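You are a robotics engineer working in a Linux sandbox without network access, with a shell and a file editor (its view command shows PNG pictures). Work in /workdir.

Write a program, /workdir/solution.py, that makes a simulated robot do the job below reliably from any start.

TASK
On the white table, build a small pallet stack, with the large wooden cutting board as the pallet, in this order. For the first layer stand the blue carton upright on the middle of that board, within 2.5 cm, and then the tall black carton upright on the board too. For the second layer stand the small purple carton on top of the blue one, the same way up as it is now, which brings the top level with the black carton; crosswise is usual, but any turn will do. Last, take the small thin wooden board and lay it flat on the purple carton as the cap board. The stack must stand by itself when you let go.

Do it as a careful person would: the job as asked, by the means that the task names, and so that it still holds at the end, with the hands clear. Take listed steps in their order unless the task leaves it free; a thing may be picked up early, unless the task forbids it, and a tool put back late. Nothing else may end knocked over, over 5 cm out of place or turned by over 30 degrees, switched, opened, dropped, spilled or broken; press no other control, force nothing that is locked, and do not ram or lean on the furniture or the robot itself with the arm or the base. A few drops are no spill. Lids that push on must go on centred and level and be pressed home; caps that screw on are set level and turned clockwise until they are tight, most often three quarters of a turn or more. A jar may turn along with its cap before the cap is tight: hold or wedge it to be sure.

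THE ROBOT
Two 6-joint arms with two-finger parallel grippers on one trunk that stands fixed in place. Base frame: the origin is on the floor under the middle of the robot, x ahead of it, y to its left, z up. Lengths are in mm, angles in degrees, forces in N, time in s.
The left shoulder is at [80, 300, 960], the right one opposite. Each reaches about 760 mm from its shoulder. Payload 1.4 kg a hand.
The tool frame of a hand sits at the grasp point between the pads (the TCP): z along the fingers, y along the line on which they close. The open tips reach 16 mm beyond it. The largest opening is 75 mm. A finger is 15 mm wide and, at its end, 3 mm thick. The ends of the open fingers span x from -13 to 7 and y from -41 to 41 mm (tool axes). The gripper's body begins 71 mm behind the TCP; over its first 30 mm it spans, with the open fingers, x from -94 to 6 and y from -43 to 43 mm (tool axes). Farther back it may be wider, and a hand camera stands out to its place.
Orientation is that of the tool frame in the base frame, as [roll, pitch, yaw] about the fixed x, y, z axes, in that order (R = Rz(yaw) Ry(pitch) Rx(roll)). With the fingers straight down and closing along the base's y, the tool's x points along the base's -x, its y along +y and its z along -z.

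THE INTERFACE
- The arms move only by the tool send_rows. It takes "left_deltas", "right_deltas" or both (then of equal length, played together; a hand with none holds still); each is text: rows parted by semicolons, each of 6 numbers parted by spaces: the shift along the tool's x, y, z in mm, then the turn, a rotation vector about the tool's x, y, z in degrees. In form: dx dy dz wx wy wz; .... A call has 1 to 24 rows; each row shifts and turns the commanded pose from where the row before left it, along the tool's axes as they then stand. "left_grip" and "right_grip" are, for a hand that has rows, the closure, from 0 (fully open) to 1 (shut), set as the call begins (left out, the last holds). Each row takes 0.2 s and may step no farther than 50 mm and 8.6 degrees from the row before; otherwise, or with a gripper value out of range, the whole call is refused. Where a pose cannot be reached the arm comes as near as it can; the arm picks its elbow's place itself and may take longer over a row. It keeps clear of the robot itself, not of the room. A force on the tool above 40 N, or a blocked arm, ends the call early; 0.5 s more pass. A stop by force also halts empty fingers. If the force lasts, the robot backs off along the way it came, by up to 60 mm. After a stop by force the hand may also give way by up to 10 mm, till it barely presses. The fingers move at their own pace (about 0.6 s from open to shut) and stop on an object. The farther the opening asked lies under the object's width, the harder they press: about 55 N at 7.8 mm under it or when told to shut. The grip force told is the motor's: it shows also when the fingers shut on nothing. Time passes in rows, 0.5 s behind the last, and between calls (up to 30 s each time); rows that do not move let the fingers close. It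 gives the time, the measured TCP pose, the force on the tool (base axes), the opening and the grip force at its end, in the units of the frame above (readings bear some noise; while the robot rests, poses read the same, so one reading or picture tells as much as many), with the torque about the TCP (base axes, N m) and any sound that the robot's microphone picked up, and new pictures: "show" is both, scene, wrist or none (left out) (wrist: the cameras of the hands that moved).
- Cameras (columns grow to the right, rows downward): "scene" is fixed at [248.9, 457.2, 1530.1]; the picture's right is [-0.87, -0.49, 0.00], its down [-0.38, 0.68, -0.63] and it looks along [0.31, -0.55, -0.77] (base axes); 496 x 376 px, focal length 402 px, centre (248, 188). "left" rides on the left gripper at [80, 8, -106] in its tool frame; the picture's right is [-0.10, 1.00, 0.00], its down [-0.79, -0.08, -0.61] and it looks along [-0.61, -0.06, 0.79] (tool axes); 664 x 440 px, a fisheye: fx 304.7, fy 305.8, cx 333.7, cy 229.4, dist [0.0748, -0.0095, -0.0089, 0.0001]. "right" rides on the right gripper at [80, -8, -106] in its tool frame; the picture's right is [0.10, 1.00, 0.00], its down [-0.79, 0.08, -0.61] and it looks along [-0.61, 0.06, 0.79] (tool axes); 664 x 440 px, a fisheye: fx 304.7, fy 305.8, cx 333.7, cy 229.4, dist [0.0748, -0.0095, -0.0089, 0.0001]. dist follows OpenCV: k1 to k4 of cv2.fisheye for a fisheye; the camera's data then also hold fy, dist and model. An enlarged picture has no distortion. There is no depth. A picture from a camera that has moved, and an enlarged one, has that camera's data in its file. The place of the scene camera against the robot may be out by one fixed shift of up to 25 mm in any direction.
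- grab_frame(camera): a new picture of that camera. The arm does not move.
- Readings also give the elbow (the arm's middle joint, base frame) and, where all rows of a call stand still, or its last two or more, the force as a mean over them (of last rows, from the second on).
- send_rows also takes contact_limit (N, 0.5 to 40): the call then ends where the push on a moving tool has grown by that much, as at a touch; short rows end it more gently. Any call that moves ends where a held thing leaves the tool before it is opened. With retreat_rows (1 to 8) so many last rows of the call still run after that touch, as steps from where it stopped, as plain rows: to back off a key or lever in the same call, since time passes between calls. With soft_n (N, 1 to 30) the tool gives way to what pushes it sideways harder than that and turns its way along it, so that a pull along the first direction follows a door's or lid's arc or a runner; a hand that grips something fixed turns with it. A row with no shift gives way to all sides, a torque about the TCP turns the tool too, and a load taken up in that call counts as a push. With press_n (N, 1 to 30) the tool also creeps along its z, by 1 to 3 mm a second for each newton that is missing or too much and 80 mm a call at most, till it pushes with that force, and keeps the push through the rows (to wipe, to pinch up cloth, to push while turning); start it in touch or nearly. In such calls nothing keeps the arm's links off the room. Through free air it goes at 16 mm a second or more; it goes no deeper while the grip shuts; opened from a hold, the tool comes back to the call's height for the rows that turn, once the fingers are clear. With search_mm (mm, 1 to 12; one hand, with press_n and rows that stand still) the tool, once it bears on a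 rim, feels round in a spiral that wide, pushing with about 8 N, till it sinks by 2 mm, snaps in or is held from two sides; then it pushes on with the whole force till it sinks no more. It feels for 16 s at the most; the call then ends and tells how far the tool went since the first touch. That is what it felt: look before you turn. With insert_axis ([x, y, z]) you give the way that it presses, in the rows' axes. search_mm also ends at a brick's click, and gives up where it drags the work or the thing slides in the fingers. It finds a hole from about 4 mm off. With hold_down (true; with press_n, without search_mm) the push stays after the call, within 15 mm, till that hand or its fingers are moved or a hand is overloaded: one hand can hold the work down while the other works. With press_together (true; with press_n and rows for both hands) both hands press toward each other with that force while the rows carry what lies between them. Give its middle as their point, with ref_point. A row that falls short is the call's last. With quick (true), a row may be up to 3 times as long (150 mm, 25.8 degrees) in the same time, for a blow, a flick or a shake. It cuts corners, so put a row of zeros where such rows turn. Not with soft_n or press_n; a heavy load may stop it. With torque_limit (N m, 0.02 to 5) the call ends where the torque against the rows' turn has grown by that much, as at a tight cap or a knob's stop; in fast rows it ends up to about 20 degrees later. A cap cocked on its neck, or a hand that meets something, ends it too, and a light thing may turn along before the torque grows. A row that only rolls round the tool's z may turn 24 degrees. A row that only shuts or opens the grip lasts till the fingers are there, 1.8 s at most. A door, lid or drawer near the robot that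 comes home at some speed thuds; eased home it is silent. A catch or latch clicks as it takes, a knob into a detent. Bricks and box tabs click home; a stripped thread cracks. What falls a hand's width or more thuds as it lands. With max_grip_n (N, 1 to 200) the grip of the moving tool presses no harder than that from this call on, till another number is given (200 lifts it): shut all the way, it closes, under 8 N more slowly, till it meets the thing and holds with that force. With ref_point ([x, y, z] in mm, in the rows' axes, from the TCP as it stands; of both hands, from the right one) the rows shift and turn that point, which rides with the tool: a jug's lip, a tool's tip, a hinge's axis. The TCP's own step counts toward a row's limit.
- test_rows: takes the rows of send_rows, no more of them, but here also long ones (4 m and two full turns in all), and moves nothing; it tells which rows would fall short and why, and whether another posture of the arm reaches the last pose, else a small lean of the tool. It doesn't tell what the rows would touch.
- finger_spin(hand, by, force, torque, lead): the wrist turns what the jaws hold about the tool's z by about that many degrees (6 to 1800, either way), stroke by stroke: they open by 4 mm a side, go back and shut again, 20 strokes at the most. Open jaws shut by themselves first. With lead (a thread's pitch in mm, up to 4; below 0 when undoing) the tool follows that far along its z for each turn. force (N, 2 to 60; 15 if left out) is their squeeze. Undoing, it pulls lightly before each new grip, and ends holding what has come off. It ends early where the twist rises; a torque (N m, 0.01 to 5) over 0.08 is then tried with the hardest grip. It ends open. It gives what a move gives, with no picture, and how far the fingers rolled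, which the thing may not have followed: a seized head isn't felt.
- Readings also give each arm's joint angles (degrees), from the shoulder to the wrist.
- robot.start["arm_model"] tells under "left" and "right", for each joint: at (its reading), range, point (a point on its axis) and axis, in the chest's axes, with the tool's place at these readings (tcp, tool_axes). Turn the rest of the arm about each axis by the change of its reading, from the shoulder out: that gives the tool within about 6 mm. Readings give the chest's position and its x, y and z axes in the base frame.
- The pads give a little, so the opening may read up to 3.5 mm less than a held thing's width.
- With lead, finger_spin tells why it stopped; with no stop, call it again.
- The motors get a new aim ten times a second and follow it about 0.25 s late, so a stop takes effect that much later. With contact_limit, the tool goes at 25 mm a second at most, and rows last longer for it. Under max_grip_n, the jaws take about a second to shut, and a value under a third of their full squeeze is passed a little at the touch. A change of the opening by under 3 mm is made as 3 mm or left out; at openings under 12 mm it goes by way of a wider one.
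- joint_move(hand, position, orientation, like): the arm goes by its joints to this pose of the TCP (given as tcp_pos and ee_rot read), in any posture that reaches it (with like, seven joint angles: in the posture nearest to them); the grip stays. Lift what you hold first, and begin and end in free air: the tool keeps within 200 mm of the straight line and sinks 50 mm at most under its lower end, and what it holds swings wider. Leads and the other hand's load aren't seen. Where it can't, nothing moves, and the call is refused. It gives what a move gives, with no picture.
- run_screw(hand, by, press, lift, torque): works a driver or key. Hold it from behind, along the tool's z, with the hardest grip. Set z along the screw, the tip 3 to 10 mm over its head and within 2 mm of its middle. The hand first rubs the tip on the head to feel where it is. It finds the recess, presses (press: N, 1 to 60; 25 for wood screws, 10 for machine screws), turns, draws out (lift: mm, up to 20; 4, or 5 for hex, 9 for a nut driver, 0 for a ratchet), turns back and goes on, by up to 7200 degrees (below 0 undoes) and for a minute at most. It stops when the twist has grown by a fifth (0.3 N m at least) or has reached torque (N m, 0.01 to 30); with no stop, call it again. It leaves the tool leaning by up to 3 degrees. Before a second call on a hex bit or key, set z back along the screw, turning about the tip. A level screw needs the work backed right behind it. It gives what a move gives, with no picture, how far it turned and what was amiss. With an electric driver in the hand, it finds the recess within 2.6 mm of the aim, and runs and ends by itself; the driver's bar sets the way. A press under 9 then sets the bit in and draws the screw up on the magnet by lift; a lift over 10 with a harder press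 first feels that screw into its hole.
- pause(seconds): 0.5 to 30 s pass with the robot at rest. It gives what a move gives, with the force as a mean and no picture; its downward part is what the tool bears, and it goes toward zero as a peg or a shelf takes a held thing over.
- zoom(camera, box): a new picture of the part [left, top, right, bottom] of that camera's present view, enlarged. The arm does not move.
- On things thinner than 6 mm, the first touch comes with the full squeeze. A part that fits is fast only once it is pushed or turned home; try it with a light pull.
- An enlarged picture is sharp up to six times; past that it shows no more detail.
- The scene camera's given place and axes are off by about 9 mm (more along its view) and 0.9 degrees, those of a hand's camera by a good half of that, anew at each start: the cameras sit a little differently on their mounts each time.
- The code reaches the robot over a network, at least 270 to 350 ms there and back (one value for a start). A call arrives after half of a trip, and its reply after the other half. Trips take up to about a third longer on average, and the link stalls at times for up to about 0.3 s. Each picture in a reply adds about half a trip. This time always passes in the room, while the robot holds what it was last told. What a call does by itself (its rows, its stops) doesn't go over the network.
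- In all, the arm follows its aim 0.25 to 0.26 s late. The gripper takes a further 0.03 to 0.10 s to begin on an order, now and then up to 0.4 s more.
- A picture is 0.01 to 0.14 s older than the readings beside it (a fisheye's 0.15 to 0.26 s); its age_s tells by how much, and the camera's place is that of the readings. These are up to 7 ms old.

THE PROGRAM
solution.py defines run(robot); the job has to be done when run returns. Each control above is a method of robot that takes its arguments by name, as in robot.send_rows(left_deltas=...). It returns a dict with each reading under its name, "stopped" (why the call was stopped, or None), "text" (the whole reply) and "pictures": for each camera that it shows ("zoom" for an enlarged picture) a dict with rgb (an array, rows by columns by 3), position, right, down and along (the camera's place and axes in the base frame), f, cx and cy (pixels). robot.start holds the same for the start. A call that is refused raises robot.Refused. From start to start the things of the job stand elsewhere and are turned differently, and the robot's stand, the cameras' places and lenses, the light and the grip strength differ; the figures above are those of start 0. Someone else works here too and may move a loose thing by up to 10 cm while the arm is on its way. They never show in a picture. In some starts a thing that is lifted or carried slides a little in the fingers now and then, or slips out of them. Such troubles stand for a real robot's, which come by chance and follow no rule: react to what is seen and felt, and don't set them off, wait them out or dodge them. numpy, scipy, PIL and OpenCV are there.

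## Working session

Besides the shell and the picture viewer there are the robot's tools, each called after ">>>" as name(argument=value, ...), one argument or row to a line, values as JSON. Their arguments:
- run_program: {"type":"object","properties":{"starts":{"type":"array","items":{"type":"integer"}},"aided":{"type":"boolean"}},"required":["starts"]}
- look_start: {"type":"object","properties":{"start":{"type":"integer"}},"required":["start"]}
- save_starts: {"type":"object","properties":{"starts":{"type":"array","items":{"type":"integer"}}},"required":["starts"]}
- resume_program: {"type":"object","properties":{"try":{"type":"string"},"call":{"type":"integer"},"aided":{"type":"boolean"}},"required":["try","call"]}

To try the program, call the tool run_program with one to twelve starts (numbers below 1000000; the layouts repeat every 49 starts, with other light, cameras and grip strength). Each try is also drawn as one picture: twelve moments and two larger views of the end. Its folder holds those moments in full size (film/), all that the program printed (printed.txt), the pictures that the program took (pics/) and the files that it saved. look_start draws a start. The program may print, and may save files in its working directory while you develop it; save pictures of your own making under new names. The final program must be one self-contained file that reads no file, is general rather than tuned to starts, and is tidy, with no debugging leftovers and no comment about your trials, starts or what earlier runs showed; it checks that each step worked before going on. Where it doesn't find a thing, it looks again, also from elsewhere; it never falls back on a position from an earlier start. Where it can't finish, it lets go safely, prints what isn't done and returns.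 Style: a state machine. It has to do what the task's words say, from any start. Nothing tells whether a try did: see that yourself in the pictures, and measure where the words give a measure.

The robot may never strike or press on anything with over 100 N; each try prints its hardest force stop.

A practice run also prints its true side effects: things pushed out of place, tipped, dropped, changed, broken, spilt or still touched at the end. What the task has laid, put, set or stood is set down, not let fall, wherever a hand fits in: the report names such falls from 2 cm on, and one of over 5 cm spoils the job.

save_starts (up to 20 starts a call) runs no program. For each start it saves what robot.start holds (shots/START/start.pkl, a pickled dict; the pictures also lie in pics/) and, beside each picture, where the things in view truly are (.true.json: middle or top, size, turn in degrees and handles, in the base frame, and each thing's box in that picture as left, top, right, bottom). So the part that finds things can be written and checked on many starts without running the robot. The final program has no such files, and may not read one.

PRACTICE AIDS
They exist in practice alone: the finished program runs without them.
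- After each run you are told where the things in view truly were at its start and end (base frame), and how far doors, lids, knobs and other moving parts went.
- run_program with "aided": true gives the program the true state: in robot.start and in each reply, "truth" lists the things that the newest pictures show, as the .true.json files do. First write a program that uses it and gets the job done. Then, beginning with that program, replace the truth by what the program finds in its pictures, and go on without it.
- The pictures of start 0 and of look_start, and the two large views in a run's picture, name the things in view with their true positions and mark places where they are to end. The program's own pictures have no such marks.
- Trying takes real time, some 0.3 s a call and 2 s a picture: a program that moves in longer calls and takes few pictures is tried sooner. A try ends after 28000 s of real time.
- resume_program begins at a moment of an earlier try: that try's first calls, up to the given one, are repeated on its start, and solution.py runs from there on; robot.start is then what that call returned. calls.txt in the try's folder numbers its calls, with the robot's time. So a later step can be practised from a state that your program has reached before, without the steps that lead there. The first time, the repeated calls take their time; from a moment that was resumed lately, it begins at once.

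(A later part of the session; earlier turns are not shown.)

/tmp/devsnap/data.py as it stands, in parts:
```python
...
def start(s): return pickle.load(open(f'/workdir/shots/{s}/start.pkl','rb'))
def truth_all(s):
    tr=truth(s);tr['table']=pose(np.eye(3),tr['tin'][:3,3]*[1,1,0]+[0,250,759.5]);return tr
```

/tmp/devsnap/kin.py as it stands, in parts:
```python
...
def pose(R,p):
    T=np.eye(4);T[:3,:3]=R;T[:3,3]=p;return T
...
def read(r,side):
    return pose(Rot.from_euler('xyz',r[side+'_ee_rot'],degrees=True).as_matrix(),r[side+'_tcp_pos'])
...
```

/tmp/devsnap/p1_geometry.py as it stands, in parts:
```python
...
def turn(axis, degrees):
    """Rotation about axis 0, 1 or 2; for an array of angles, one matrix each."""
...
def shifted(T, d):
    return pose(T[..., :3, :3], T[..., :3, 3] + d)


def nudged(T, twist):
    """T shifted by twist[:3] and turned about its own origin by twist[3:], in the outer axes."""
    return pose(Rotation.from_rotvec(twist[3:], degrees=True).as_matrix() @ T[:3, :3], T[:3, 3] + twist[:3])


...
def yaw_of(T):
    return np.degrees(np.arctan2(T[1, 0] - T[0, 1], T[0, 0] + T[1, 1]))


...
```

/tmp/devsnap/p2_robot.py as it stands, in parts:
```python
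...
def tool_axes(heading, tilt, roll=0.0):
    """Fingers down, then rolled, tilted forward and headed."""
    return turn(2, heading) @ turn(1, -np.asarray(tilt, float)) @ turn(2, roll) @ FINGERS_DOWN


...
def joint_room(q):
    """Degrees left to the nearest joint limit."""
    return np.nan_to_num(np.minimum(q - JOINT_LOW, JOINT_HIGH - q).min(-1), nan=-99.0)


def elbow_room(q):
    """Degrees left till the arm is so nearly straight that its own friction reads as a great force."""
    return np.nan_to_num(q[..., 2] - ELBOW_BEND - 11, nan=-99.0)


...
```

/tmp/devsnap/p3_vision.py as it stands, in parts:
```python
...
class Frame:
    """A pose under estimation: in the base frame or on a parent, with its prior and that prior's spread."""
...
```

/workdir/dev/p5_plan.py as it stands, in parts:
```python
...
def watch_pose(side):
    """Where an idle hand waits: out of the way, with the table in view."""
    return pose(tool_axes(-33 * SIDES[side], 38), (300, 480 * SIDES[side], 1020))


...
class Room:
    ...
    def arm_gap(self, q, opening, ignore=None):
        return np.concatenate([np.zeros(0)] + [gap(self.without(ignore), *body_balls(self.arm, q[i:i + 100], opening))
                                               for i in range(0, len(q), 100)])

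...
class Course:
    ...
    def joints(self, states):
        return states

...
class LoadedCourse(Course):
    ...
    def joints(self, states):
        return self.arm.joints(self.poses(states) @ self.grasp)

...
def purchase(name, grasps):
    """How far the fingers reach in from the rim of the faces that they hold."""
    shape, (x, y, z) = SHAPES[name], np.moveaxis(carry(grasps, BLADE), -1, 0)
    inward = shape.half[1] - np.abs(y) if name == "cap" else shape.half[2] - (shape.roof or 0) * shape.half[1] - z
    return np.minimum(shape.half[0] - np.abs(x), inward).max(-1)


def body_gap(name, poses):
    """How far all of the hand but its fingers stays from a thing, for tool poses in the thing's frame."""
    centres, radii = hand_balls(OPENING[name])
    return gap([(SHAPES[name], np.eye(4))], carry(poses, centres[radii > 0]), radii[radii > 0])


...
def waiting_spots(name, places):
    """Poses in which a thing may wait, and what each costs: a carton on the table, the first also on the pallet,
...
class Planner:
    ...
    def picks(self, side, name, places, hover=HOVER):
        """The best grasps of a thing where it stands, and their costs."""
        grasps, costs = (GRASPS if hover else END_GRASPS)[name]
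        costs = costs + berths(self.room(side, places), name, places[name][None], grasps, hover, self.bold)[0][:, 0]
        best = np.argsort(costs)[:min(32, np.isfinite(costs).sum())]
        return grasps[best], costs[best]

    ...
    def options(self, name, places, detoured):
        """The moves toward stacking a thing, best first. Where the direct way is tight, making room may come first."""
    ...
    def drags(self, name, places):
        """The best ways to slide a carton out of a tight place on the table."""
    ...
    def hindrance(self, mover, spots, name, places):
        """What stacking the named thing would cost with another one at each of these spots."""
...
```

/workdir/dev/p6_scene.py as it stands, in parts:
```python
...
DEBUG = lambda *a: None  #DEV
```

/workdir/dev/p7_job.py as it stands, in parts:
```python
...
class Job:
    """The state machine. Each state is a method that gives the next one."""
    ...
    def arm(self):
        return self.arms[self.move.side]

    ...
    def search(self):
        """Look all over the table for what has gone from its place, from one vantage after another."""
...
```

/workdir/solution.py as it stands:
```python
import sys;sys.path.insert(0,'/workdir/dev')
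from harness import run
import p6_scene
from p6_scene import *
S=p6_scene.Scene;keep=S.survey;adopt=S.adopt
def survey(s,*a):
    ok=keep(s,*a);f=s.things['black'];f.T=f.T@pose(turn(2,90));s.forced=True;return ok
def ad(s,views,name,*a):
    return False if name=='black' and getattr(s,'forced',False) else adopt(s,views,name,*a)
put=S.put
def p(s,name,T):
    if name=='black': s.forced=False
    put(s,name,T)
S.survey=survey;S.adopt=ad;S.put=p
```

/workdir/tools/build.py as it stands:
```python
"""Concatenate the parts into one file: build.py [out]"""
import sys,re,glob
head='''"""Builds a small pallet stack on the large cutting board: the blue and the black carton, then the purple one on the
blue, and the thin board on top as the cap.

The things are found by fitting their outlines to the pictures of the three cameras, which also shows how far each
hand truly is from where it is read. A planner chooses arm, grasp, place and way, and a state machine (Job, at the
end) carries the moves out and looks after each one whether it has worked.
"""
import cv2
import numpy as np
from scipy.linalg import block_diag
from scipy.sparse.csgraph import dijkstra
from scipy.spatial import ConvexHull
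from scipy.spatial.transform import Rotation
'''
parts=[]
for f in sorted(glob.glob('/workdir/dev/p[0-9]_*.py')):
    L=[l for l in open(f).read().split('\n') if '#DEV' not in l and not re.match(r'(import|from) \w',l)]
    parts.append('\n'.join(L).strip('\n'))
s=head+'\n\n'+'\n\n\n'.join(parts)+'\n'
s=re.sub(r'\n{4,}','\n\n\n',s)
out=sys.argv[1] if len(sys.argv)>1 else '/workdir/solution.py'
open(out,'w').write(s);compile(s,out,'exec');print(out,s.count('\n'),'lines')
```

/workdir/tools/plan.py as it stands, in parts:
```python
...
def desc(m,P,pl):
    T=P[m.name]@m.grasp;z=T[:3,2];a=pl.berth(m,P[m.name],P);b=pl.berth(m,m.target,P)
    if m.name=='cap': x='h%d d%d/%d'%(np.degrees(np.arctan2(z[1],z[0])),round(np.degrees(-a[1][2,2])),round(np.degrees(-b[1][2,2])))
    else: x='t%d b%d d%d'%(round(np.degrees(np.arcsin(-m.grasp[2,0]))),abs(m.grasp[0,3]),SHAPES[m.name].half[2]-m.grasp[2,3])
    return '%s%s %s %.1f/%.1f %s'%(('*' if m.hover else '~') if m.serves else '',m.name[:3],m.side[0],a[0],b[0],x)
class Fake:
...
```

View /workdir/runs/032_start6868/film.png

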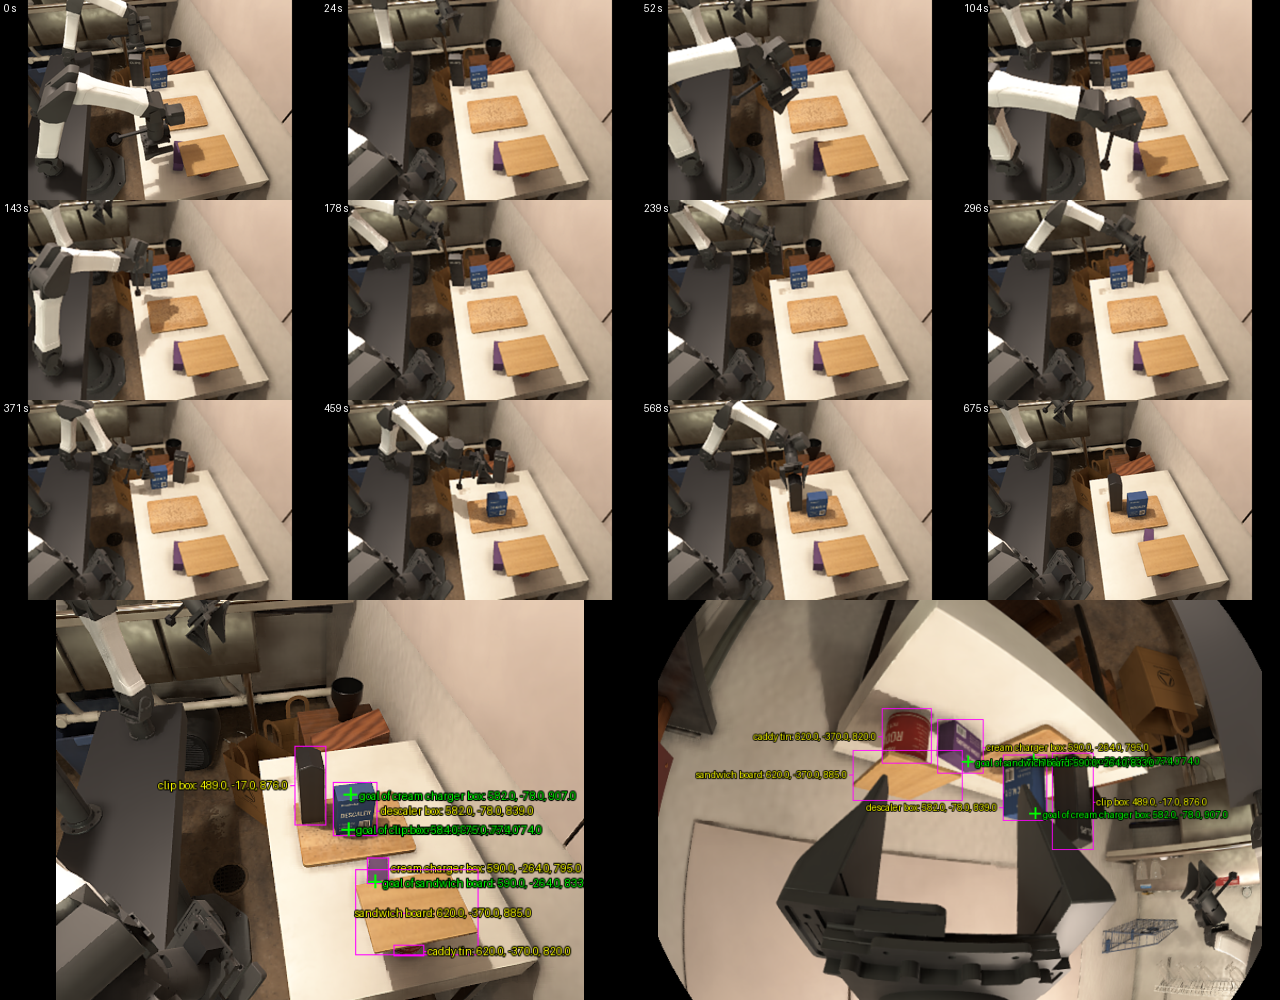

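```bash
cd /workdir && tail -40 runs/032_start6868/trace.txt | cut -c1-220; cat dev/p2*.py
```

```text
  [270] BLA 62/67+25/29+15/25(-1,-0,2,0) grasp [-2.4  0.5 47.7] lean 0.6/1 z 911 
  [273] BLA 66/68+25/29+15/25(-2,-1,2,-0) grasp [-2.4  0.7 47.7] lean 0.6/1 z 896 
set_down t=551 cpu=159 black left cost 64.9 serves None tilt 60 at [-2.  -0.2 48.4] target [495.8 -14.2 876.1]
  [276] BLA 65/68+25/29+13/26(-2,-1,2,0) grasp [-2.4  0.4 48.4] lean 0.6/1 z 882 
  [280] BLA 64/68+26/29+12/24(-2,-1,1,0) grasp [-2.3  0.4 47.4] lean 0.1/0 z 878 
let_go t=562 cpu=162 open 59.2 force [0.5 0.7 1. ] grip 15.2
unloaded t=566 cpu=162 open 59.2 force [-2.1  0.9  0.8] grip 14.7
released t=568 cpu=162 open 75.1 force [0.8 0.5 1.3] grip 0.1
  [285]   
choose t=573 cpu=163 
fetch t=573 cpu=166 purple right cost 18.0 serves purple DRAG tilt -0 at [42.  0. 17.] target [ 451.4 -281.7  794.6]
  [288] *tin 0/1+10/21+3/4(0,-1,0,0)  
  [294] *tin 1/2+9/24+4/6(0,-1,0,0)  
  [297] *tin 1/2+6/24+3/6(0,-1,0,0)  
  [301]   
  [304]   
  [307]   
  [310]   
  [314]   
  !! [315] purple moved [ 531. -315.  795.] -> [ 574. -277.  795.] yaw -105->-106 tilt 0
  !! [316] purple moved [ 574. -277.  795.] -> [ 590. -264.  795.] yaw -106->-108 tilt 0
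  [317] *pur 0/0+12/36+2/2(17,47,0,-3)  
choose t=624 cpu=174 
fetch t=624 cpu=182 cap right cost 45.7 serves purple tilt 0 at [-73.  44.   0.] target [ 646.  -382.6  885.3]
  [320]   
choose t=638 cpu=185 
withdraw t=638 cpu=187 
  [323]   
  [326]   
  [332]   
choose t=661 cpu=189 
withdraw t=661 cpu=191 
  [334]   
choose t=665 cpu=192 
withdraw t=665 cpu=194 
  [336]   
choose t=670 cpu=195 
withdraw t=670 cpu=197 
  [338]   
report t=674 cpu=197 
from p1_geometry import *  #DEV


# ---------------------------------------------------------------- the arms

SIDES = {"left": 1.0, "right": -1.0}
UPPER_ARM, FOREARM, WRIST_LINK, ELBOW_BEND = 264.0, 252.25, 74.0, 13.76
WRIST = np.array([-44.0, 0.0, -166.3])          # where the last two axes cross, in the tool frame
JOINT_LOW = np.array([-100.0, -88.0, ELBOW_BEND, -88.0, 8.0, -118.0])
JOINT_HIGH = np.array([100.0, 118.0, 165.0, 88.0, 172.0, 118.0])
FINGERS_DOWN = np.diag([-1.0, 1.0, -1.0])
FULL_OPENING = 75.0


def other(side):
    return "left" if side == "right" else "right"


def shoulder_axis(side):
    return np.array([60.0, 300.0 * SIDES[side], 960.0])


def tool_axes(heading, tilt, roll=0.0):
    """Fingers down, then rolled, tilted forward and headed."""
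    return turn(2, heading) @ turn(1, -np.asarray(tilt, float)) @ turn(2, roll) @ FINGERS_DOWN


def skeleton(side, q):
    """For joint angles q (..., 6): the tool pose, and shoulder, elbow, wrist joint, wrist and wrist motor."""
    s = SIDES[side]
    swing = turn(2, -s * q[..., 0])
    pitch = q[..., 1] + q[..., 2] + q[..., 3]
    points = [shoulder_axis(side) + 20 * swing[..., 0]]
    for length, angle in ((UPPER_ARM, q[..., 1]), (FOREARM, q[..., 1] + q[..., 2] - ELBOW_BEND), (WRIST_LINK, pitch)):
        points.append(points[-1] + length * (swing @ turn(1, angle))[..., 2])
    link = swing @ turn(1, pitch - 180)
    R = link @ turn(0, s * (q[..., 4] - 90)) @ turn(2, s * q[..., 5]) @ FINGERS_DOWN
    return pose(R, points[-1] - R @ WRIST), np.stack(points + [points[-1] + 65 * link[..., 0]], -2)


def joints_for(side, T):
    """Joint angles for tool poses T; NaN where the wrist is out of reach."""
    s = SIDES[side]
    W = T[..., :3, 3] + T[..., :3, :3] @ WRIST - shoulder_axis(side)
    heading = np.degrees(np.arctan2(W[..., 1], W[..., 0]))
    M = turn(2, -heading) @ T[..., :3, :3] @ FINGERS_DOWN
    pitch = np.arctan2(M[..., 0, 2], M[..., 2, 2]) + np.pi
    r = np.hypot(W[..., 0], W[..., 1]) - 20 - WRIST_LINK * np.sin(pitch)
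    h = W[..., 2] - WRIST_LINK * np.cos(pitch)
    k = (r * r + h * h - UPPER_ARM ** 2 - FOREARM ** 2) / (2 * UPPER_ARM * FOREARM)
    bend = np.arccos(np.where(np.abs(k) <= 1, k, np.nan))
    lift = np.degrees(np.arctan2(r, h) - np.arctan2(FOREARM * np.sin(bend), UPPER_ARM + FOREARM * k))
    elbow = np.degrees(bend) + ELBOW_BEND
    return np.stack([-s * heading, lift, elbow, np.degrees(pitch) - lift - elbow,
                     90 + s * np.degrees(np.arcsin(np.clip(-M[..., 1, 2], -1, 1))),
                     s * np.degrees(np.arctan2(M[..., 1, 0], M[..., 1, 1]))], -1)


def joint_room(q):
    """Degrees left to the nearest joint limit."""
    return np.nan_to_num(np.minimum(q - JOINT_LOW, JOINT_HIGH - q).min(-1), nan=-99.0)


def elbow_room(q):
    """Degrees left till the arm is so nearly straight that its own friction reads as a great force."""
    return np.nan_to_num(q[..., 2] - ELBOW_BEND - 11, nan=-99.0)


def arm_balls(points):
    """The arm's links, from the points of skeleton(), as balls: centres and radii."""
    links = ((0, 1, 8, 42), (1, 2, 8, 42), (2, 3, 3, 38), (3, 4, 3, 42))
    centres = [points[..., a, None, :] + (points[..., b, None, :] - points[..., a, None, :]) * np.linspace(0, 1, n)[:, None]
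               for a, b, n, _ in links]
    return np.concatenate(centres, -2), np.concatenate([np.full(n, r) for _, _, n, r in links])


def finger_points(opening, s):
    """Points on one finger's inner and outer face (tool frame)."""
    rows = ((16, -7, 3), (5, -16, 5), (-6, -26, 6), (-17, -37, 8), (-27, -47, 12), (-37, -60, 17),
            (-46, -76, 21), (-54, -95, 25), (-71, -95, 25))
    return np.array([(x, s * (opening / 2 + y), z) for z, back, thick in rows for y in (0, thick)
                     for x in np.linspace(back, 7, int((7 - back) / 15) + 2)])


def hand_balls(opening):
    """The gripper with its camera as balls (tool frame): the fingers' skin first, then the rest."""
    fingers = np.concatenate([finger_points(opening, s) for s in (1, -1)])
    rest = [(*p, 13) for p in grid(np.linspace(-82, -6, 5), np.linspace(-33, 33, 5), [-77])]
    rest += [(-44, 0, z, 31) for z in (-105, -130, -155, -180)] + [(-82, 0, -102, 18)]
    rest += [(x, 0, -121, 12) for x in np.linspace(-5, 67, 7)] + [(84, 0, -118, 22)]
    balls = np.concatenate([np.c_[fingers, np.zeros(len(fingers))], rest])
    return balls[:, :3], balls[:, 3]


def hand_solids(opening):
    """The gripper as convex solids (tool frame), for what it hides from a camera."""
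    fingers = [finger_points(opening, s) for s in (1, -1)]
    parts = [f[keep] for f in fingers for keep in (f[:, 2] >= -17, (f[:, 2] <= -17) & (f[:, 0] >= -61), f[:, 2] <= -37)]
    parts += [grid((-95, 7), (-46, 46), (-63, -92)), grid((-74, -14), (-30, 30), (-92, -200))]
    return [Solid(p) for p in parts]


class OpenJaws:
    """The outline that the open gripper shows its own camera (tool frame)."""

    OUTER = [(7, 1.5, 16), (7, 2.9, 10), (7, 4.2, 2), (7, 5.8, -8), (7, 8.9, -18), (7, 13.3, -28), (7, 17.4, -38),
             (7, 20.8, -46), (7, 22.8, -52)]
    INNER = [(-49.6, 2.9, -28), (-38.1, 1.7, -18), (-28.8, 1.1, -8), (-19.7, 0.4, 2), (-12.5, 0.4, 10), (-7, 0.3, 16)]

    def __init__(self, side):
        lines = [((np.array(line) + [0, FULL_OPENING / 2, 0]) * [1, s, 1])[::s]
                 for line in (self.OUTER, self.INNER) for s in (1, -1)]
        for z, ys in ((-63.5, np.linspace(4, 21, 4)), (-73.4, -np.linspace(7, 21, 4))):
            lines.append(grid([7], np.sort(SIDES[side] * ys), [z]))
        a, b = np.concatenate([line[:-1] for line in lines]), np.concatenate([line[1:] for line in lines])
        self.points = np.concatenate([a + t * (b - a) for t in (0.17, 0.5, 0.83)])
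        self.directions = np.tile(unit(b - a), (3, 1))

    def outline(self, eye, step):
        return self.points, self.directions


# What the cameras go by: the tin's red label, and else the whole shapes.
LOOKS = {**SHAPES, "tin": label(83, -57, 36), **{side: OpenJaws(side) for side in SIDES}}
```

```bash
cd /workdir && cat > /tmp/d6868.py <<'E'
import sys,pickle;sys.path.insert(0,'/workdir/tools')
from plan import *
np.set_printoptions(precision=1,suppress=True,linewidth=200)
job=Job(Fake(start(8)));P=truth_all(8)
for a in job.arms.values(): a.q=a.joints(watch_pose(a.side))
P['blue']=pose(turn(2,-2),(582,-78,839));P['black']=pose(turn(2,-92),(489,-17,876.5));P['purple']=pose(turn(2,-108),(590,-264,795))
print({n:(T[:3,3],round(yaw_of(T))) for n,T in P.items()})
job.scene.things={n:Frame(T) for n,T in P.items()}
if __name__=='__main__':
  room=job.planner.room('right',P)
  rows=[]
  for heading in (0,180):
   for tilt in range(-80,81,10):
    for roll in (0,):
     for back in range(-50,51,10):
      for depth in (10,18,29):
        g=pose(tool_axes(heading,tilt),turn(2,heading)@[-back,0,35-depth])
        q=room.arm.joints(P['purple']@g)
        if np.isnan(q).any(): continue
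        rows.append((heading,tilt,back,depth,joint_room(q),elbow_room(q),room.arm_gap(q[None],58,'purple')[0],body_gap('purple',g[None])[0],purchase('purple',g[None])[0],*q))
  rows=np.array(rows);score=np.minimum(np.minimum(rows[:,4]*3,rows[:,5]*2),np.minimum(rows[:,6],rows[:,7]+5))
  for r in rows[np.argsort(-score)[:25]]: print(r)
  for bold in (False,True):
    job.planner.bold=bold;print(bold,len(job.planner.picks('right','purple',P,0)[0]),len(job.planner.picks('right','purple',P)[0]),[desc(m,P,job.planner) for m in job.planner.options('purple',P,False)])
E
python3 /tmp/d6868.py
```

```text
{'blue': (array([582., -78., 839.]), -2), 'black': (array([489. , -17. , 876.5]), -92), 'purple': (array([ 590., -264.,  795.]), -108), 'cap': (array([ 620., -370.,  885.]), 0), 'tin': (array([ 620., -370.,  820.]), 0), 'pallet': (array([584., -75., 767.]), 178), 'table': (array([ 620. , -120. ,  759.5]), 0)}
[  0.    0.   20.   10.    7.4   2.5  -6.   54.   26.    1.4  72.1  27.3  80.6  90.  109.4]
[180.   10.   40.   10.   13.    8.3  -6.1  53.9  19.7   1.3  68.6  33.1  75.   80.6 -70.4]
[180.   10.   30.   10.   10.9   3.6  -6.1  53.9  24.5   2.3  71.   28.4  77.1  80.6 -69.4]
[180.   10.   20.   10.    6.9  -4.1  -5.2  53.9  25.9   3.3  74.8  20.7  80.8  80.7 -68.4]
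[180.   60.  -50.   18.   25.   42.3  -8.8  12.7  15.6  -3.7  58.9  67.   30.9  33.  -62.9]
[180.   10.   20.   18.   10.3   0.3  -9.3  45.9  32.5   3.3  73.6  25.1  77.7  80.7 -68.4]
[180.   10.   10.   29.    7.2  -3.8  -9.4  34.9  43.5   4.3  76.8  21.   78.3  80.8 -67.4]
[180.   10.   20.   29.   13.5   4.1  -9.4  34.9  39.7   3.3  72.9  28.9  74.5  80.7 -68.4]
[180.   50.  -50.   29.   34.8  35.9  -9.5  12.1  17.5  -1.2  60.9  60.7  39.5  42.8 -64.8]
[  0.  -10.   50.   18.    8.1  12.2  -9.8  30.6  16.6   1.6  69.3  37.   70.3  80.6 109.9]
[180.   20.  -20.   10.   11.8   0.8  -9.8  51.4  27.4   4.3  72.5  25.5  74.1  71.6 -66.4]
[180.   20.  -10.   10.   16.4   6.4  -9.8  51.4  27.4   3.3  69.7  31.1  71.6  71.4 -67.4]
[180.   20.   20.   10.   20.1  16.3  -9.8  51.4  27.4   0.2  64.6  41.   67.9  71.  -70.7]
[180.   20.   30.   10.   20.9  18.5  -9.8  51.4  22.6  -0.8  63.4  43.3  67.1  70.9 -71.8]
[180.   20.    0.   10.   18.   10.4  -9.8  51.4  27.4   2.3  67.6  35.2  70.   71.3 -68.5]
[180.   20.   10.   10.   19.2  13.6  -9.8  51.4  27.4   1.3  66.   38.4  68.8  71.2 -69.6]
[180.   10.   40.   29.   17.3  12.6 -10.9  34.9  26.6   1.3  68.6  37.3  70.7  80.6 -70.4]
[180.   10.   30.   29.   15.7   8.9 -10.9  34.9  31.1   2.3  70.5  33.7  72.3  80.6 -69.4]
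[180.    0.   50.   29.    5.9  -4.7 -11.   35.   23.    3.3  77.8  20.1  82.1  90.  -68.7]
[180.   20.   40.   10.   21.5  20.5 -11.7  52.3  22.1  -1.9  62.4  45.3  66.5  70.8 -72.9]
[180.   40.  -50.   29.   38.2  27.2 -12.3  18.9  16.3   1.5  63.3  52.   49.   52.7 -65.2]
[180.   10.   50.   10.   14.6  11.9 -13.   54.3  12.1   0.2  66.8  36.6  73.4  80.5 -71.5]
[  0.   10.  -20.   10.    1.8  -1.2 -13.1  53.9  27.    0.4  73.4  23.6  86.2  99.5 108.6]
[180.   60.  -40.   18.   24.5  42.5 -13.3  12.7  18.7  -4.8  58.7  67.3  32.4  32.5 -64.8]
[180.   40.    0.   29.   37.6  33.1 -13.5  20.8  45.1  -3.8  60.2  57.8  50.4  51.5 -71.7]
False 0 0 []
True 0 0 []
```

```bash
cd /workdir && cat > /tmp/d6868b.py <<'E'
exec(open('/tmp/d6868.py').read().split("if __name__")[0])
for label_,Q in (('nocap',{n:T for n,T in P.items() if n!='cap'}),('cap-22',{**P,'cap':shifted(P['cap'],[0,-22,0])}),('cap-30',{**P,'cap':shifted(P['cap'],[0,-30,0])}),('cap-30 rot',{**P,'cap':nudged(P['cap'],np.r_[10,-28,0,0,0,-15])})):
  for bold in (False,True):
    job.planner.bold=bold
    print(label_,bold,job.planner.picks('right','purple',Q,0)[1][:3],job.planner.picks('right','purple',Q)[1][:3], [round(m.cost,1) for m in job.planner.drags('purple',Q)] if 'cap' in Q else '')
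job.planner.bold=False
print('cap picks',job.planner.picks('right','cap',P)[1][:5])
poses,costs=waiting_spots('cap',P);h=job.planner.hindrance('cap',poses,'purple',P);print(np.sort(h)[:5])
E
python3 /tmp/d6868b.py; grep -h "!!" runs/01[2-8]*/trace.txt runs/02*/trace.txt | wc -l
```

```text
{'blue': (array([582., -78., 839.]), -2), 'black': (array([489. , -17. , 876.5]), -92), 'purple': (array([ 590., -264.,  795.]), -108), 'cap': (array([ 620., -370.,  885.]), 0), 'tin': (array([ 620., -370.,  820.]), 0), 'pallet': (array([584., -75., 767.]), 178), 'table': (array([ 620. , -120. ,  759.5]), 0)}
nocap False [] [] 
nocap True [] [11.  11.5 11.5] 
cap-22 False [] [] []
cap-22 True [] [] []
cap-30 False [] [] []
cap-30 True [] [] []
cap-30 rot False [] [] []
cap-30 rot True [] [] []
cap picks [2.2 2.3 2.4 2.4 2.4]
[inf inf inf inf inf]
54
```

```bash
cd /workdir && python3 tools/build.py && wc -l solution.py && python3 -m pyflakes solution.py 2>&1 | head; python3 - <<'E'
import ast,re,collections
s=open('/workdir/solution.py').read();t=ast.parse(s)
names=collections.Counter(re.findall(r'[A-Za-z_]\w*',s))
defs=set()
for n in ast.walk(t):
    if isinstance(n,(ast.FunctionDef,ast.ClassDef)): defs.add(n.name)
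    if isinstance(n,ast.Name) and isinstance(n.ctx,ast.Store): defs.add(n.id)
    if isinstance(n,ast.Attribute) and isinstance(n.ctx,ast.Store): defs.add(n.attr)
    if isinstance(n,ast.alias): defs.add(n.asname or n.name)
print([d for d in defs if names[d]<2]); print(max(len(l) for l in s.split('\n')))
print([l for l in s.split('\n') if re.search(r'DEV|LOG|DEBUG|NOTE|truth|open\(',l)])
E
python3 -c "
import random
used=set(int(d.split('start')[-1]) for d in __import__('glob').glob('/workdir/runs/*start*'))
print([49*150+l for l in (35,5,8,2,11,17,20,23,26,29,32,37)], max(used))"
```

```text
/workdir/solution.py 2133 lines
2133 solution.py
python3.13: No module named pyflakes
[]
132
[]
[7385, 7355, 7358, 7352, 7361, 7367, 7370, 7373, 7376, 7379, 7382, 7387] 6899
```

>>> run_program(
  starts=[7385,7355,7358,7352,7361,7367,7370,7373,7376,7379,7382,7387],
)

```text
start 7385: the program ran to its end; ended at 892 s after 454 calls; force stops 0; side effects: none; picture: runs/033_start7385/film.png
truly, at the start (base frame, mm): descaler box middle [627.0, 143.0, 825.0], turned 0.0 degrees; fruit board top [624.0, -131.0, 774.0], turned 13.0 degrees; clip box middle [513.0, 115.0, 862.0], turned 21.0 degrees; cream charger box middle [473.0, -324.0, 795.0], turned -33.0 degrees; sandwich board middle [620.0, -370.0, 885.0], turned 0.0 degrees; caddy tin middle [620.0, -370.0, 820.0], turned 0.0 degrees; wooden board middle [624.0, -131.0, 767.0], turned 13.0 degrees; menu wedge middle [700.0, 410.0, 665.0], turned -90.0 degrees
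truly, at the end (base frame, mm): descaler box middle [631.0, -133.0, 839.0], turned -32.0 degrees; fruit board top [624.0, -131.0, 774.0], turned 13.0 degrees; clip box middle [520.0, -99.0, 876.0], turned -78.0 degrees; cream charger box middle [631.0, -134.0, 938.0], turned 59.0 degrees; sandwich board middle [630.0, -130.0, 978.0], turned 90.0 degrees; caddy tin middle [620.0, -370.0, 820.0], turned 0.0 degrees; bean-to-cup steam wand middle [308.0, -890.0, 1106.0], turned to -0.0 degrees (shut 0.0, open 50.0)
truly, parts that move: bean-to-cup steam wand turns from 0 (shut) to 50 (open) degrees: -0 at the start, -0 to -0 on the way, -0 at the end
The stack is built.

start 7355: the program ran to its end; ended at 854 s after 453 calls; force stops 0; side effects: none; picture: runs/033_start7355/film.png
truly, at the start (base frame, mm): descaler box middle [768.0, 166.0, 825.0], turned 0.0 degrees; fruit board top [725.0, -140.0, 774.0], turned 107.0 degrees; clip box middle [498.0, 104.0, 862.0], turned 7.0 degrees; cream charger box middle [463.0, -409.0, 795.0], turned -64.0 degrees; sandwich board middle [670.0, -370.0, 885.0], turned 0.0 degrees; caddy tin middle [670.0, -370.0, 820.0], turned 0.0 degrees; wooden board middle [725.0, -140.0, 767.0], turned 107.0 degrees
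truly, at the end (base frame, mm): descaler box middle [725.0, -141.0, 839.0], turned 17.0 degrees; clip box middle [644.0, -62.0, 876.0], turned 17.0 degrees; cream charger box middle [725.0, -140.0, 938.0], turned 19.0 degrees; sandwich board middle [725.0, -141.0, 978.0], turned 28.0 degrees; caddy tin middle [670.0, -370.0, 820.0], turned 0.0 degrees
truly, parts that move: bean-to-cup steam wand turns from 0 (shut) to 50 (open) degrees: -0 at the start, -0 to -0 on the way, -0 at the end
The stack is built.

start 7358: the program ran to its end; ended at 985 s after 522 calls; force stops 0; side effects: none; picture: runs/033_start7358/film.png
truly, at the start (base frame, mm): descaler box middle [536.0, 148.0, 825.0], turned 0.0 degrees; clip box middle [424.0, 194.0, 862.0], turned -14.0 degrees; cream charger box middle [531.0, -315.0, 795.0], turned -105.0 degrees; sandwich board middle [620.0, -370.0, 885.0], turned 0.0 degrees; caddy tin middle [620.0, -370.0, 820.0], turned 0.0 degrees; wooden board middle [584.0, -75.0, 767.0], turned 178.0 degrees; menu wedge middle [700.0, 410.0, 665.0], turned -90.0 degrees
truly, at the end (base frame, mm): descaler box middle [583.0, -78.0, 839.0], turned -2.0 degrees; fruit board top [584.0, -75.0, 774.0], turned 178.0 degrees; clip box middle [488.0, -17.0, 876.0], turned -92.0 degrees; cream charger box middle [581.0, -75.0, 938.0], turned -107.0 degrees; sandwich board middle [581.0, -73.0, 978.0], turned 73.0 degrees; caddy tin middle [620.0, -370.0, 820.0], turned 0.0 degrees
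truly, parts that move: bean-to-cup steam wand turns from 0 (shut) to 50 (open) degrees: -0 at the start, -0 to -0 on the way, -0 at the end
The stack is built.

start 7352: the program ran to its end; ended at 688 s after 343 calls; force stops 0; side effects: none; picture: runs/033_start7352/film.png
truly, at the start (base frame, mm): descaler box middle [694.0, 198.0, 825.0], turned 0.0 degrees; fruit board top [639.0, -38.0, 774.0], turned 96.0 degrees; clip box middle [452.0, 248.0, 862.0], turned -16.0 degrees; cream charger box middle [462.0, -302.0, 795.0], turned 8.0 degrees; sandwich board middle [620.0, -320.0, 885.0], turned 0.0 degrees; caddy tin middle [620.0, -320.0, 820.0], turned 0.0 degrees; wooden board middle [639.0, -38.0, 767.0], turned 96.0 degrees
truly, at the end (base frame, mm): descaler box middle [637.0, -37.0, 839.0], turned -24.0 degrees; fruit board top [639.0, -38.0, 774.0], turned 95.0 degrees; clip box middle [678.0, 56.0, 876.0], turned -10.0 degrees; cream charger box middle [639.0, -35.0, 939.0], turned 7.0 degrees; sandwich board middle [641.0, -30.0, 979.0], turned -14.0 degrees; caddy tin middle [620.0, -320.0, 820.0], turned 0.0 degrees
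truly, parts that move: bean-to-cup steam wand turns from 0 (shut) to 50 (open) degrees: -0 at the start, -0 to -0 on the way, -0 at the end
The stack is built.

start 7361: the program ran to its end; ended at 814 s after 430 calls; force stops 0; side effects: none; picture: runs/033_start7361/film.png
truly, at the start (base frame, mm): descaler box middle [609.0, 284.0, 825.0], turned 0.0 degrees; fruit board top [581.0, 28.0, 774.0], turned 160.0 degrees; clip box middle [425.0, 236.0, 862.0], turned 60.0 degrees; cream charger box middle [419.0, -236.0, 795.0], turned -85.0 degrees; sandwich board middle [620.0, -270.0, 885.0], turned 0.0 degrees; caddy tin middle [620.0, -270.0, 820.0], turned 0.0 degrees; wooden board middle [581.0, 28.0, 767.0], turned 160.0 degrees; menu wedge middle [700.0, 510.0, 665.0], turned -90.0 degrees
truly, at the end (base frame, mm): descaler box middle [579.0, 28.0, 839.0], turned -19.0 degrees; fruit board top [581.0, 28.0, 774.0], turned 160.0 degrees; clip box middle [509.0, 111.0, 876.0], turned 71.0 degrees; cream charger box middle [578.0, 29.0, 939.0], turned 12.0 degrees; sandwich board middle [580.0, 29.0, 979.0], turned 51.0 degrees; caddy tin middle [620.0, -270.0, 820.0], turned 0.0 degrees
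truly, parts that move: bean-to-cup steam wand turns from 0 (shut) to 50 (open) degrees: -0 at the start, -0 to -0 on the way, -0 at the end
The stack is built.

start 7367: the program ran to its end; ended at 833 s after 438 calls; force stops 0; side effects: none; picture: runs/033_start7367/film.png
truly, at the start (base frame, mm): descaler box middle [529.0, 128.0, 825.0], turned 0.0 degrees; fruit board top [476.0, -43.0, 774.0], turned -5.0 degrees; clip box middle [418.0, 176.0, 862.0], turned 36.0 degrees; cream charger box middle [427.0, -403.0, 795.0], turned -138.0 degrees; sandwich board middle [570.0, -370.0, 885.0], turned 0.0 degrees; caddy tin middle [570.0, -370.0, 820.0], turned 0.0 degrees; wooden board middle [476.0, -43.0, 767.0], turned -5.0 degrees; menu wedge middle [650.0, 410.0, 665.0], turned -90.0 degrees; spare hopper middle [680.0, 570.0, 690.0], turned 0.0 degrees
truly, at the end (base frame, mm): descaler box middle [474.0, -45.0, 839.0], turned -6.0 degrees; fruit board top [476.0, -43.0, 774.0], turned -5.0 degrees; clip box middle [384.0, 20.0, 876.0], turned -94.0 degrees; cream charger box middle [475.0, -44.0, 938.0], turned -95.0 degrees; sandwich board middle [476.0, -45.0, 978.0], turned 64.0 degrees; caddy tin middle [570.0, -370.0, 820.0], turned 0.0 degrees; bean-to-cup steam wand middle [258.0, -890.0, 1106.0], turned to -0.0 degrees (shut 0.0, open 50.0)
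truly, parts that move: bean-to-cup steam wand turns from 0 (shut) to 50 (open) degrees: -0 at the start, -0 to -0 on the way, -0 at the end
The stack is built.

start 7370: the program ran to its end; ended at 899 s after 475 calls; force stops 0; side effects: none; picture: runs/033_start7370/film.png
truly, at the start (base frame, mm): descaler box middle [741.0, 241.0, 825.0], turned 0.0 degrees; fruit board top [676.0, -22.0, 774.0], turned 176.0 degrees; clip box middle [468.0, 174.0, 862.0], turned 42.0 degrees; cream charger box middle [506.0, -308.0, 795.0], turned -19.0 degrees; sandwich board middle [670.0, -320.0, 885.0], turned 0.0 degrees; caddy tin middle [670.0, -320.0, 820.0], turned 0.0 degrees; wooden board middle [676.0, -22.0, 767.0], turned 176.0 degrees
truly, at the end (base frame, mm): descaler box middle [676.0, -24.0, 839.0], turned -4.0 degrees; fruit board top [676.0, -22.0, 774.0], turned 176.0 degrees; clip box middle [585.0, 35.0, 876.0], turned 86.0 degrees; cream charger box middle [674.0, -25.0, 938.0], turned 57.0 degrees; sandwich board middle [674.0, -28.0, 978.0], turned 76.0 degrees; bean-to-cup steam wand middle [358.0, -840.0, 1106.0], turned to -0.0 degrees (shut 0.0, open 50.0); caddy tin middle [670.0, -320.0, 820.0], turned 0.0 degrees
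truly, parts that move: bean-to-cup steam wand turns from 0 (shut) to 50 (open) degrees: -0 at the start, -0 to -0 on the way, -0 at the end
The stack is built.

start 7373: the program ran to its end; ended at 702 s after 365 calls; force stops 0; side effects: none; picture: runs/033_start7373/film.png
truly, at the start (base frame, mm): descaler box middle [733.0, 50.0, 825.0], turned 0.0 degrees; fruit board top [492.0, -38.0, 774.0], turned -6.0 degrees; clip box middle [542.0, 150.0, 862.0], turned -40.0 degrees; cream charger box middle [477.0, -341.0, 795.0], turned 61.0 degrees; sandwich board middle [620.0, -370.0, 885.0], turned 0.0 degrees; caddy tin middle [620.0, -370.0, 820.0], turned 0.0 degrees; wooden board middle [492.0, -38.0, 767.0], turned -6.0 degrees; menu wedge middle [700.0, 410.0, 665.0], turned -90.0 degrees
truly, at the end (base frame, mm): descaler box middle [490.0, -40.0, 839.0], turned -6.0 degrees; fruit board top [492.0, -38.0, 774.0], turned -6.0 degrees; clip box middle [401.0, 22.0, 876.0], turned -94.0 degrees; cream charger box middle [489.0, -44.0, 938.0], turned 99.0 degrees; sandwich board middle [489.0, -46.0, 978.0], turned 58.0 degrees; caddy tin middle [620.0, -370.0, 820.0], turned 0.0 degrees; bean-to-cup steam wand middle [308.0, -890.0, 1106.0], turned to -0.0 degrees (shut 0.0, open 50.0)
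truly, parts that move: bean-to-cup steam wand turns from 0 (shut) to 50 (open) degrees: -0 at the start, -0 to -0 on the way, -0 at the end
The stack is built.

start 7376: the program ran to its end; ended at 721 s after 372 calls; force stops 0; side effects: none; picture: runs/033_start7376/film.png
truly, at the start (base frame, mm): descaler box middle [716.0, 111.0, 825.0], turned 0.0 degrees; fruit board top [600.0, -97.0, 774.0], turned -176.0 degrees; clip box middle [483.0, 130.0, 862.0], turned 89.0 degrees; cream charger box middle [478.0, -258.0, 795.0], turned 8.0 degrees; sandwich board middle [620.0, -270.0, 885.0], turned 0.0 degrees; caddy tin middle [620.0, -270.0, 820.0], turned 0.0 degrees; wooden board middle [600.0, -97.0, 767.0], turned -176.0 degrees
truly, at the end (base frame, mm): descaler box middle [598.0, -99.0, 839.0], turned 5.0 degrees; fruit board top [600.0, -97.0, 774.0], turned -176.0 degrees; clip box middle [502.0, -50.0, 876.0], turned 95.0 degrees; cream charger box middle [596.0, -99.0, 938.0], turned 35.0 degrees; sandwich board middle [598.0, -101.0, 978.0], turned 86.0 degrees; caddy tin middle [620.0, -270.0, 820.0], turned 0.0 degrees
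truly, parts that move: bean-to-cup steam wand turns from 0 (shut) to 50 (open) degrees: -0 at the start, -0 to -0 on the way, -0 at the end
Interrupted: stopped in row 7 (left hand): the arm was blocked; the commanded pose is now the measured one
The stack is built.

start 7379: the program ran to its end; ended at 689 s after 352 calls; force stops 0; side effects: none; picture: runs/033_start7379/film.png
truly, at the start (base frame, mm): descaler box middle [732.0, 116.0, 825.0], turned 0.0 degrees; fruit board top [479.0, -32.0, 774.0], turned 92.0 degrees; clip box middle [427.0, 206.0, 862.0], turned -163.0 degrees; cream charger box middle [484.0, -345.0, 795.0], turned -166.0 degrees; sandwich board middle [620.0, -320.0, 885.0], turned 0.0 degrees; caddy tin middle [620.0, -320.0, 820.0], turned 0.0 degrees; wooden board middle [479.0, -32.0, 767.0], turned 92.0 degrees
truly, at the end (base frame, mm): descaler box middle [475.0, -33.0, 839.0], turned 1.0 degrees; fruit board top [479.0, -32.0, 774.0], turned 92.0 degrees; clip box middle [419.0, 65.0, 876.0], turned -179.0 degrees; cream charger box middle [474.0, -32.0, 938.0], turned -179.0 degrees; sandwich board middle [473.0, -31.0, 978.0], turned 33.0 degrees; bean-to-cup steam wand middle [308.0, -840.0, 1106.0], turned to -0.0 degrees (shut 0.0, open 50.0); caddy tin middle [620.0, -320.0, 820.0], turned 0.0 degrees
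truly, parts that move: bean-to-cup steam wand turns from 0 (shut) to 50 (open) degrees: -0 at the start, -0 to -0 on the way, -0 at the end
Interrupted: stopped in row 6 (right hand): the held thing left the tool; the commanded pose is now the measured one
The stack is built.

start 7382: the program ran to its end; ended at 821 s after 438 calls; force stops 0; side effects: none; picture: runs/033_start7382/film.png
truly, at the start (base frame, mm): descaler box middle [546.0, 190.0, 825.0], turned 0.0 degrees; fruit board top [594.0, -85.0, 774.0], turned 166.0 degrees; clip box middle [352.0, 177.0, 862.0], turned 23.0 degrees; cream charger box middle [367.0, -372.0, 795.0], turned 63.0 degrees; sandwich board middle [570.0, -320.0, 885.0], turned 0.0 degrees; caddy tin middle [570.0, -320.0, 820.0], turned 0.0 degrees; wooden board middle [594.0, -85.0, 767.0], turned 166.0 degrees; menu wedge middle [650.0, 460.0, 665.0], turned -90.0 degrees
truly, at the end (base frame, mm): descaler box middle [593.0, -84.0, 839.0], turned -15.0 degrees; fruit board top [594.0, -85.0, 774.0], turned 166.0 degrees; clip box middle [512.0, -11.0, 876.0], turned 76.0 degrees; cream charger box middle [594.0, -85.0, 938.0], turned 75.0 degrees; sandwich board middle [596.0, -83.0, 978.0], turned 55.0 degrees; caddy tin middle [570.0, -320.0, 820.0], turned 0.0 degrees; bean-to-cup steam wand middle [258.0, -840.0, 1106.0], turned to -0.0 degrees (shut 0.0, open 50.0)
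truly, parts that move: bean-to-cup steam wand turns from 0 (shut) to 50 (open) degrees: -0 at the start, -0 to -0 on the way, -0 at the end
The stack is built.

start 7387: the program ran to its end; ended at 753 s after 392 calls; force stops 0; side effects: none; picture: runs/033_start7387/film.png
truly, at the start (base frame, mm): descaler box middle [735.0, 74.0, 825.0], turned 0.0 degrees; fruit board top [557.0, -111.0, 774.0], turned -21.0 degrees; clip box middle [508.0, 110.0, 862.0], turned -77.0 degrees; cream charger box middle [492.0, -302.0, 795.0], turned 172.0 degrees; sandwich board middle [670.0, -370.0, 885.0], turned 0.0 degrees; wooden board middle [557.0, -111.0, 767.0], turned -21.0 degrees; caddy tin middle [670.0, -370.0, 820.0], turned 0.0 degrees
truly, at the end (base frame, mm): descaler box middle [559.0, -112.0, 839.0], turned -21.0 degrees; fruit board top [557.0, -111.0, 774.0], turned -21.0 degrees; clip box middle [485.0, -27.0, 876.0], turned -110.0 degrees; cream charger box middle [553.0, -115.0, 939.0], turned -169.0 degrees; sandwich board middle [555.0, -116.0, 979.0], turned 51.0 degrees; caddy tin middle [670.0, -370.0, 820.0], turned 0.0 degrees
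truly, parts that move: bean-to-cup steam wand turns from 0 (shut) to 50 (open) degrees: -0 at the start, -0 to -0 on the way, -0 at the end
The stack is built.
```

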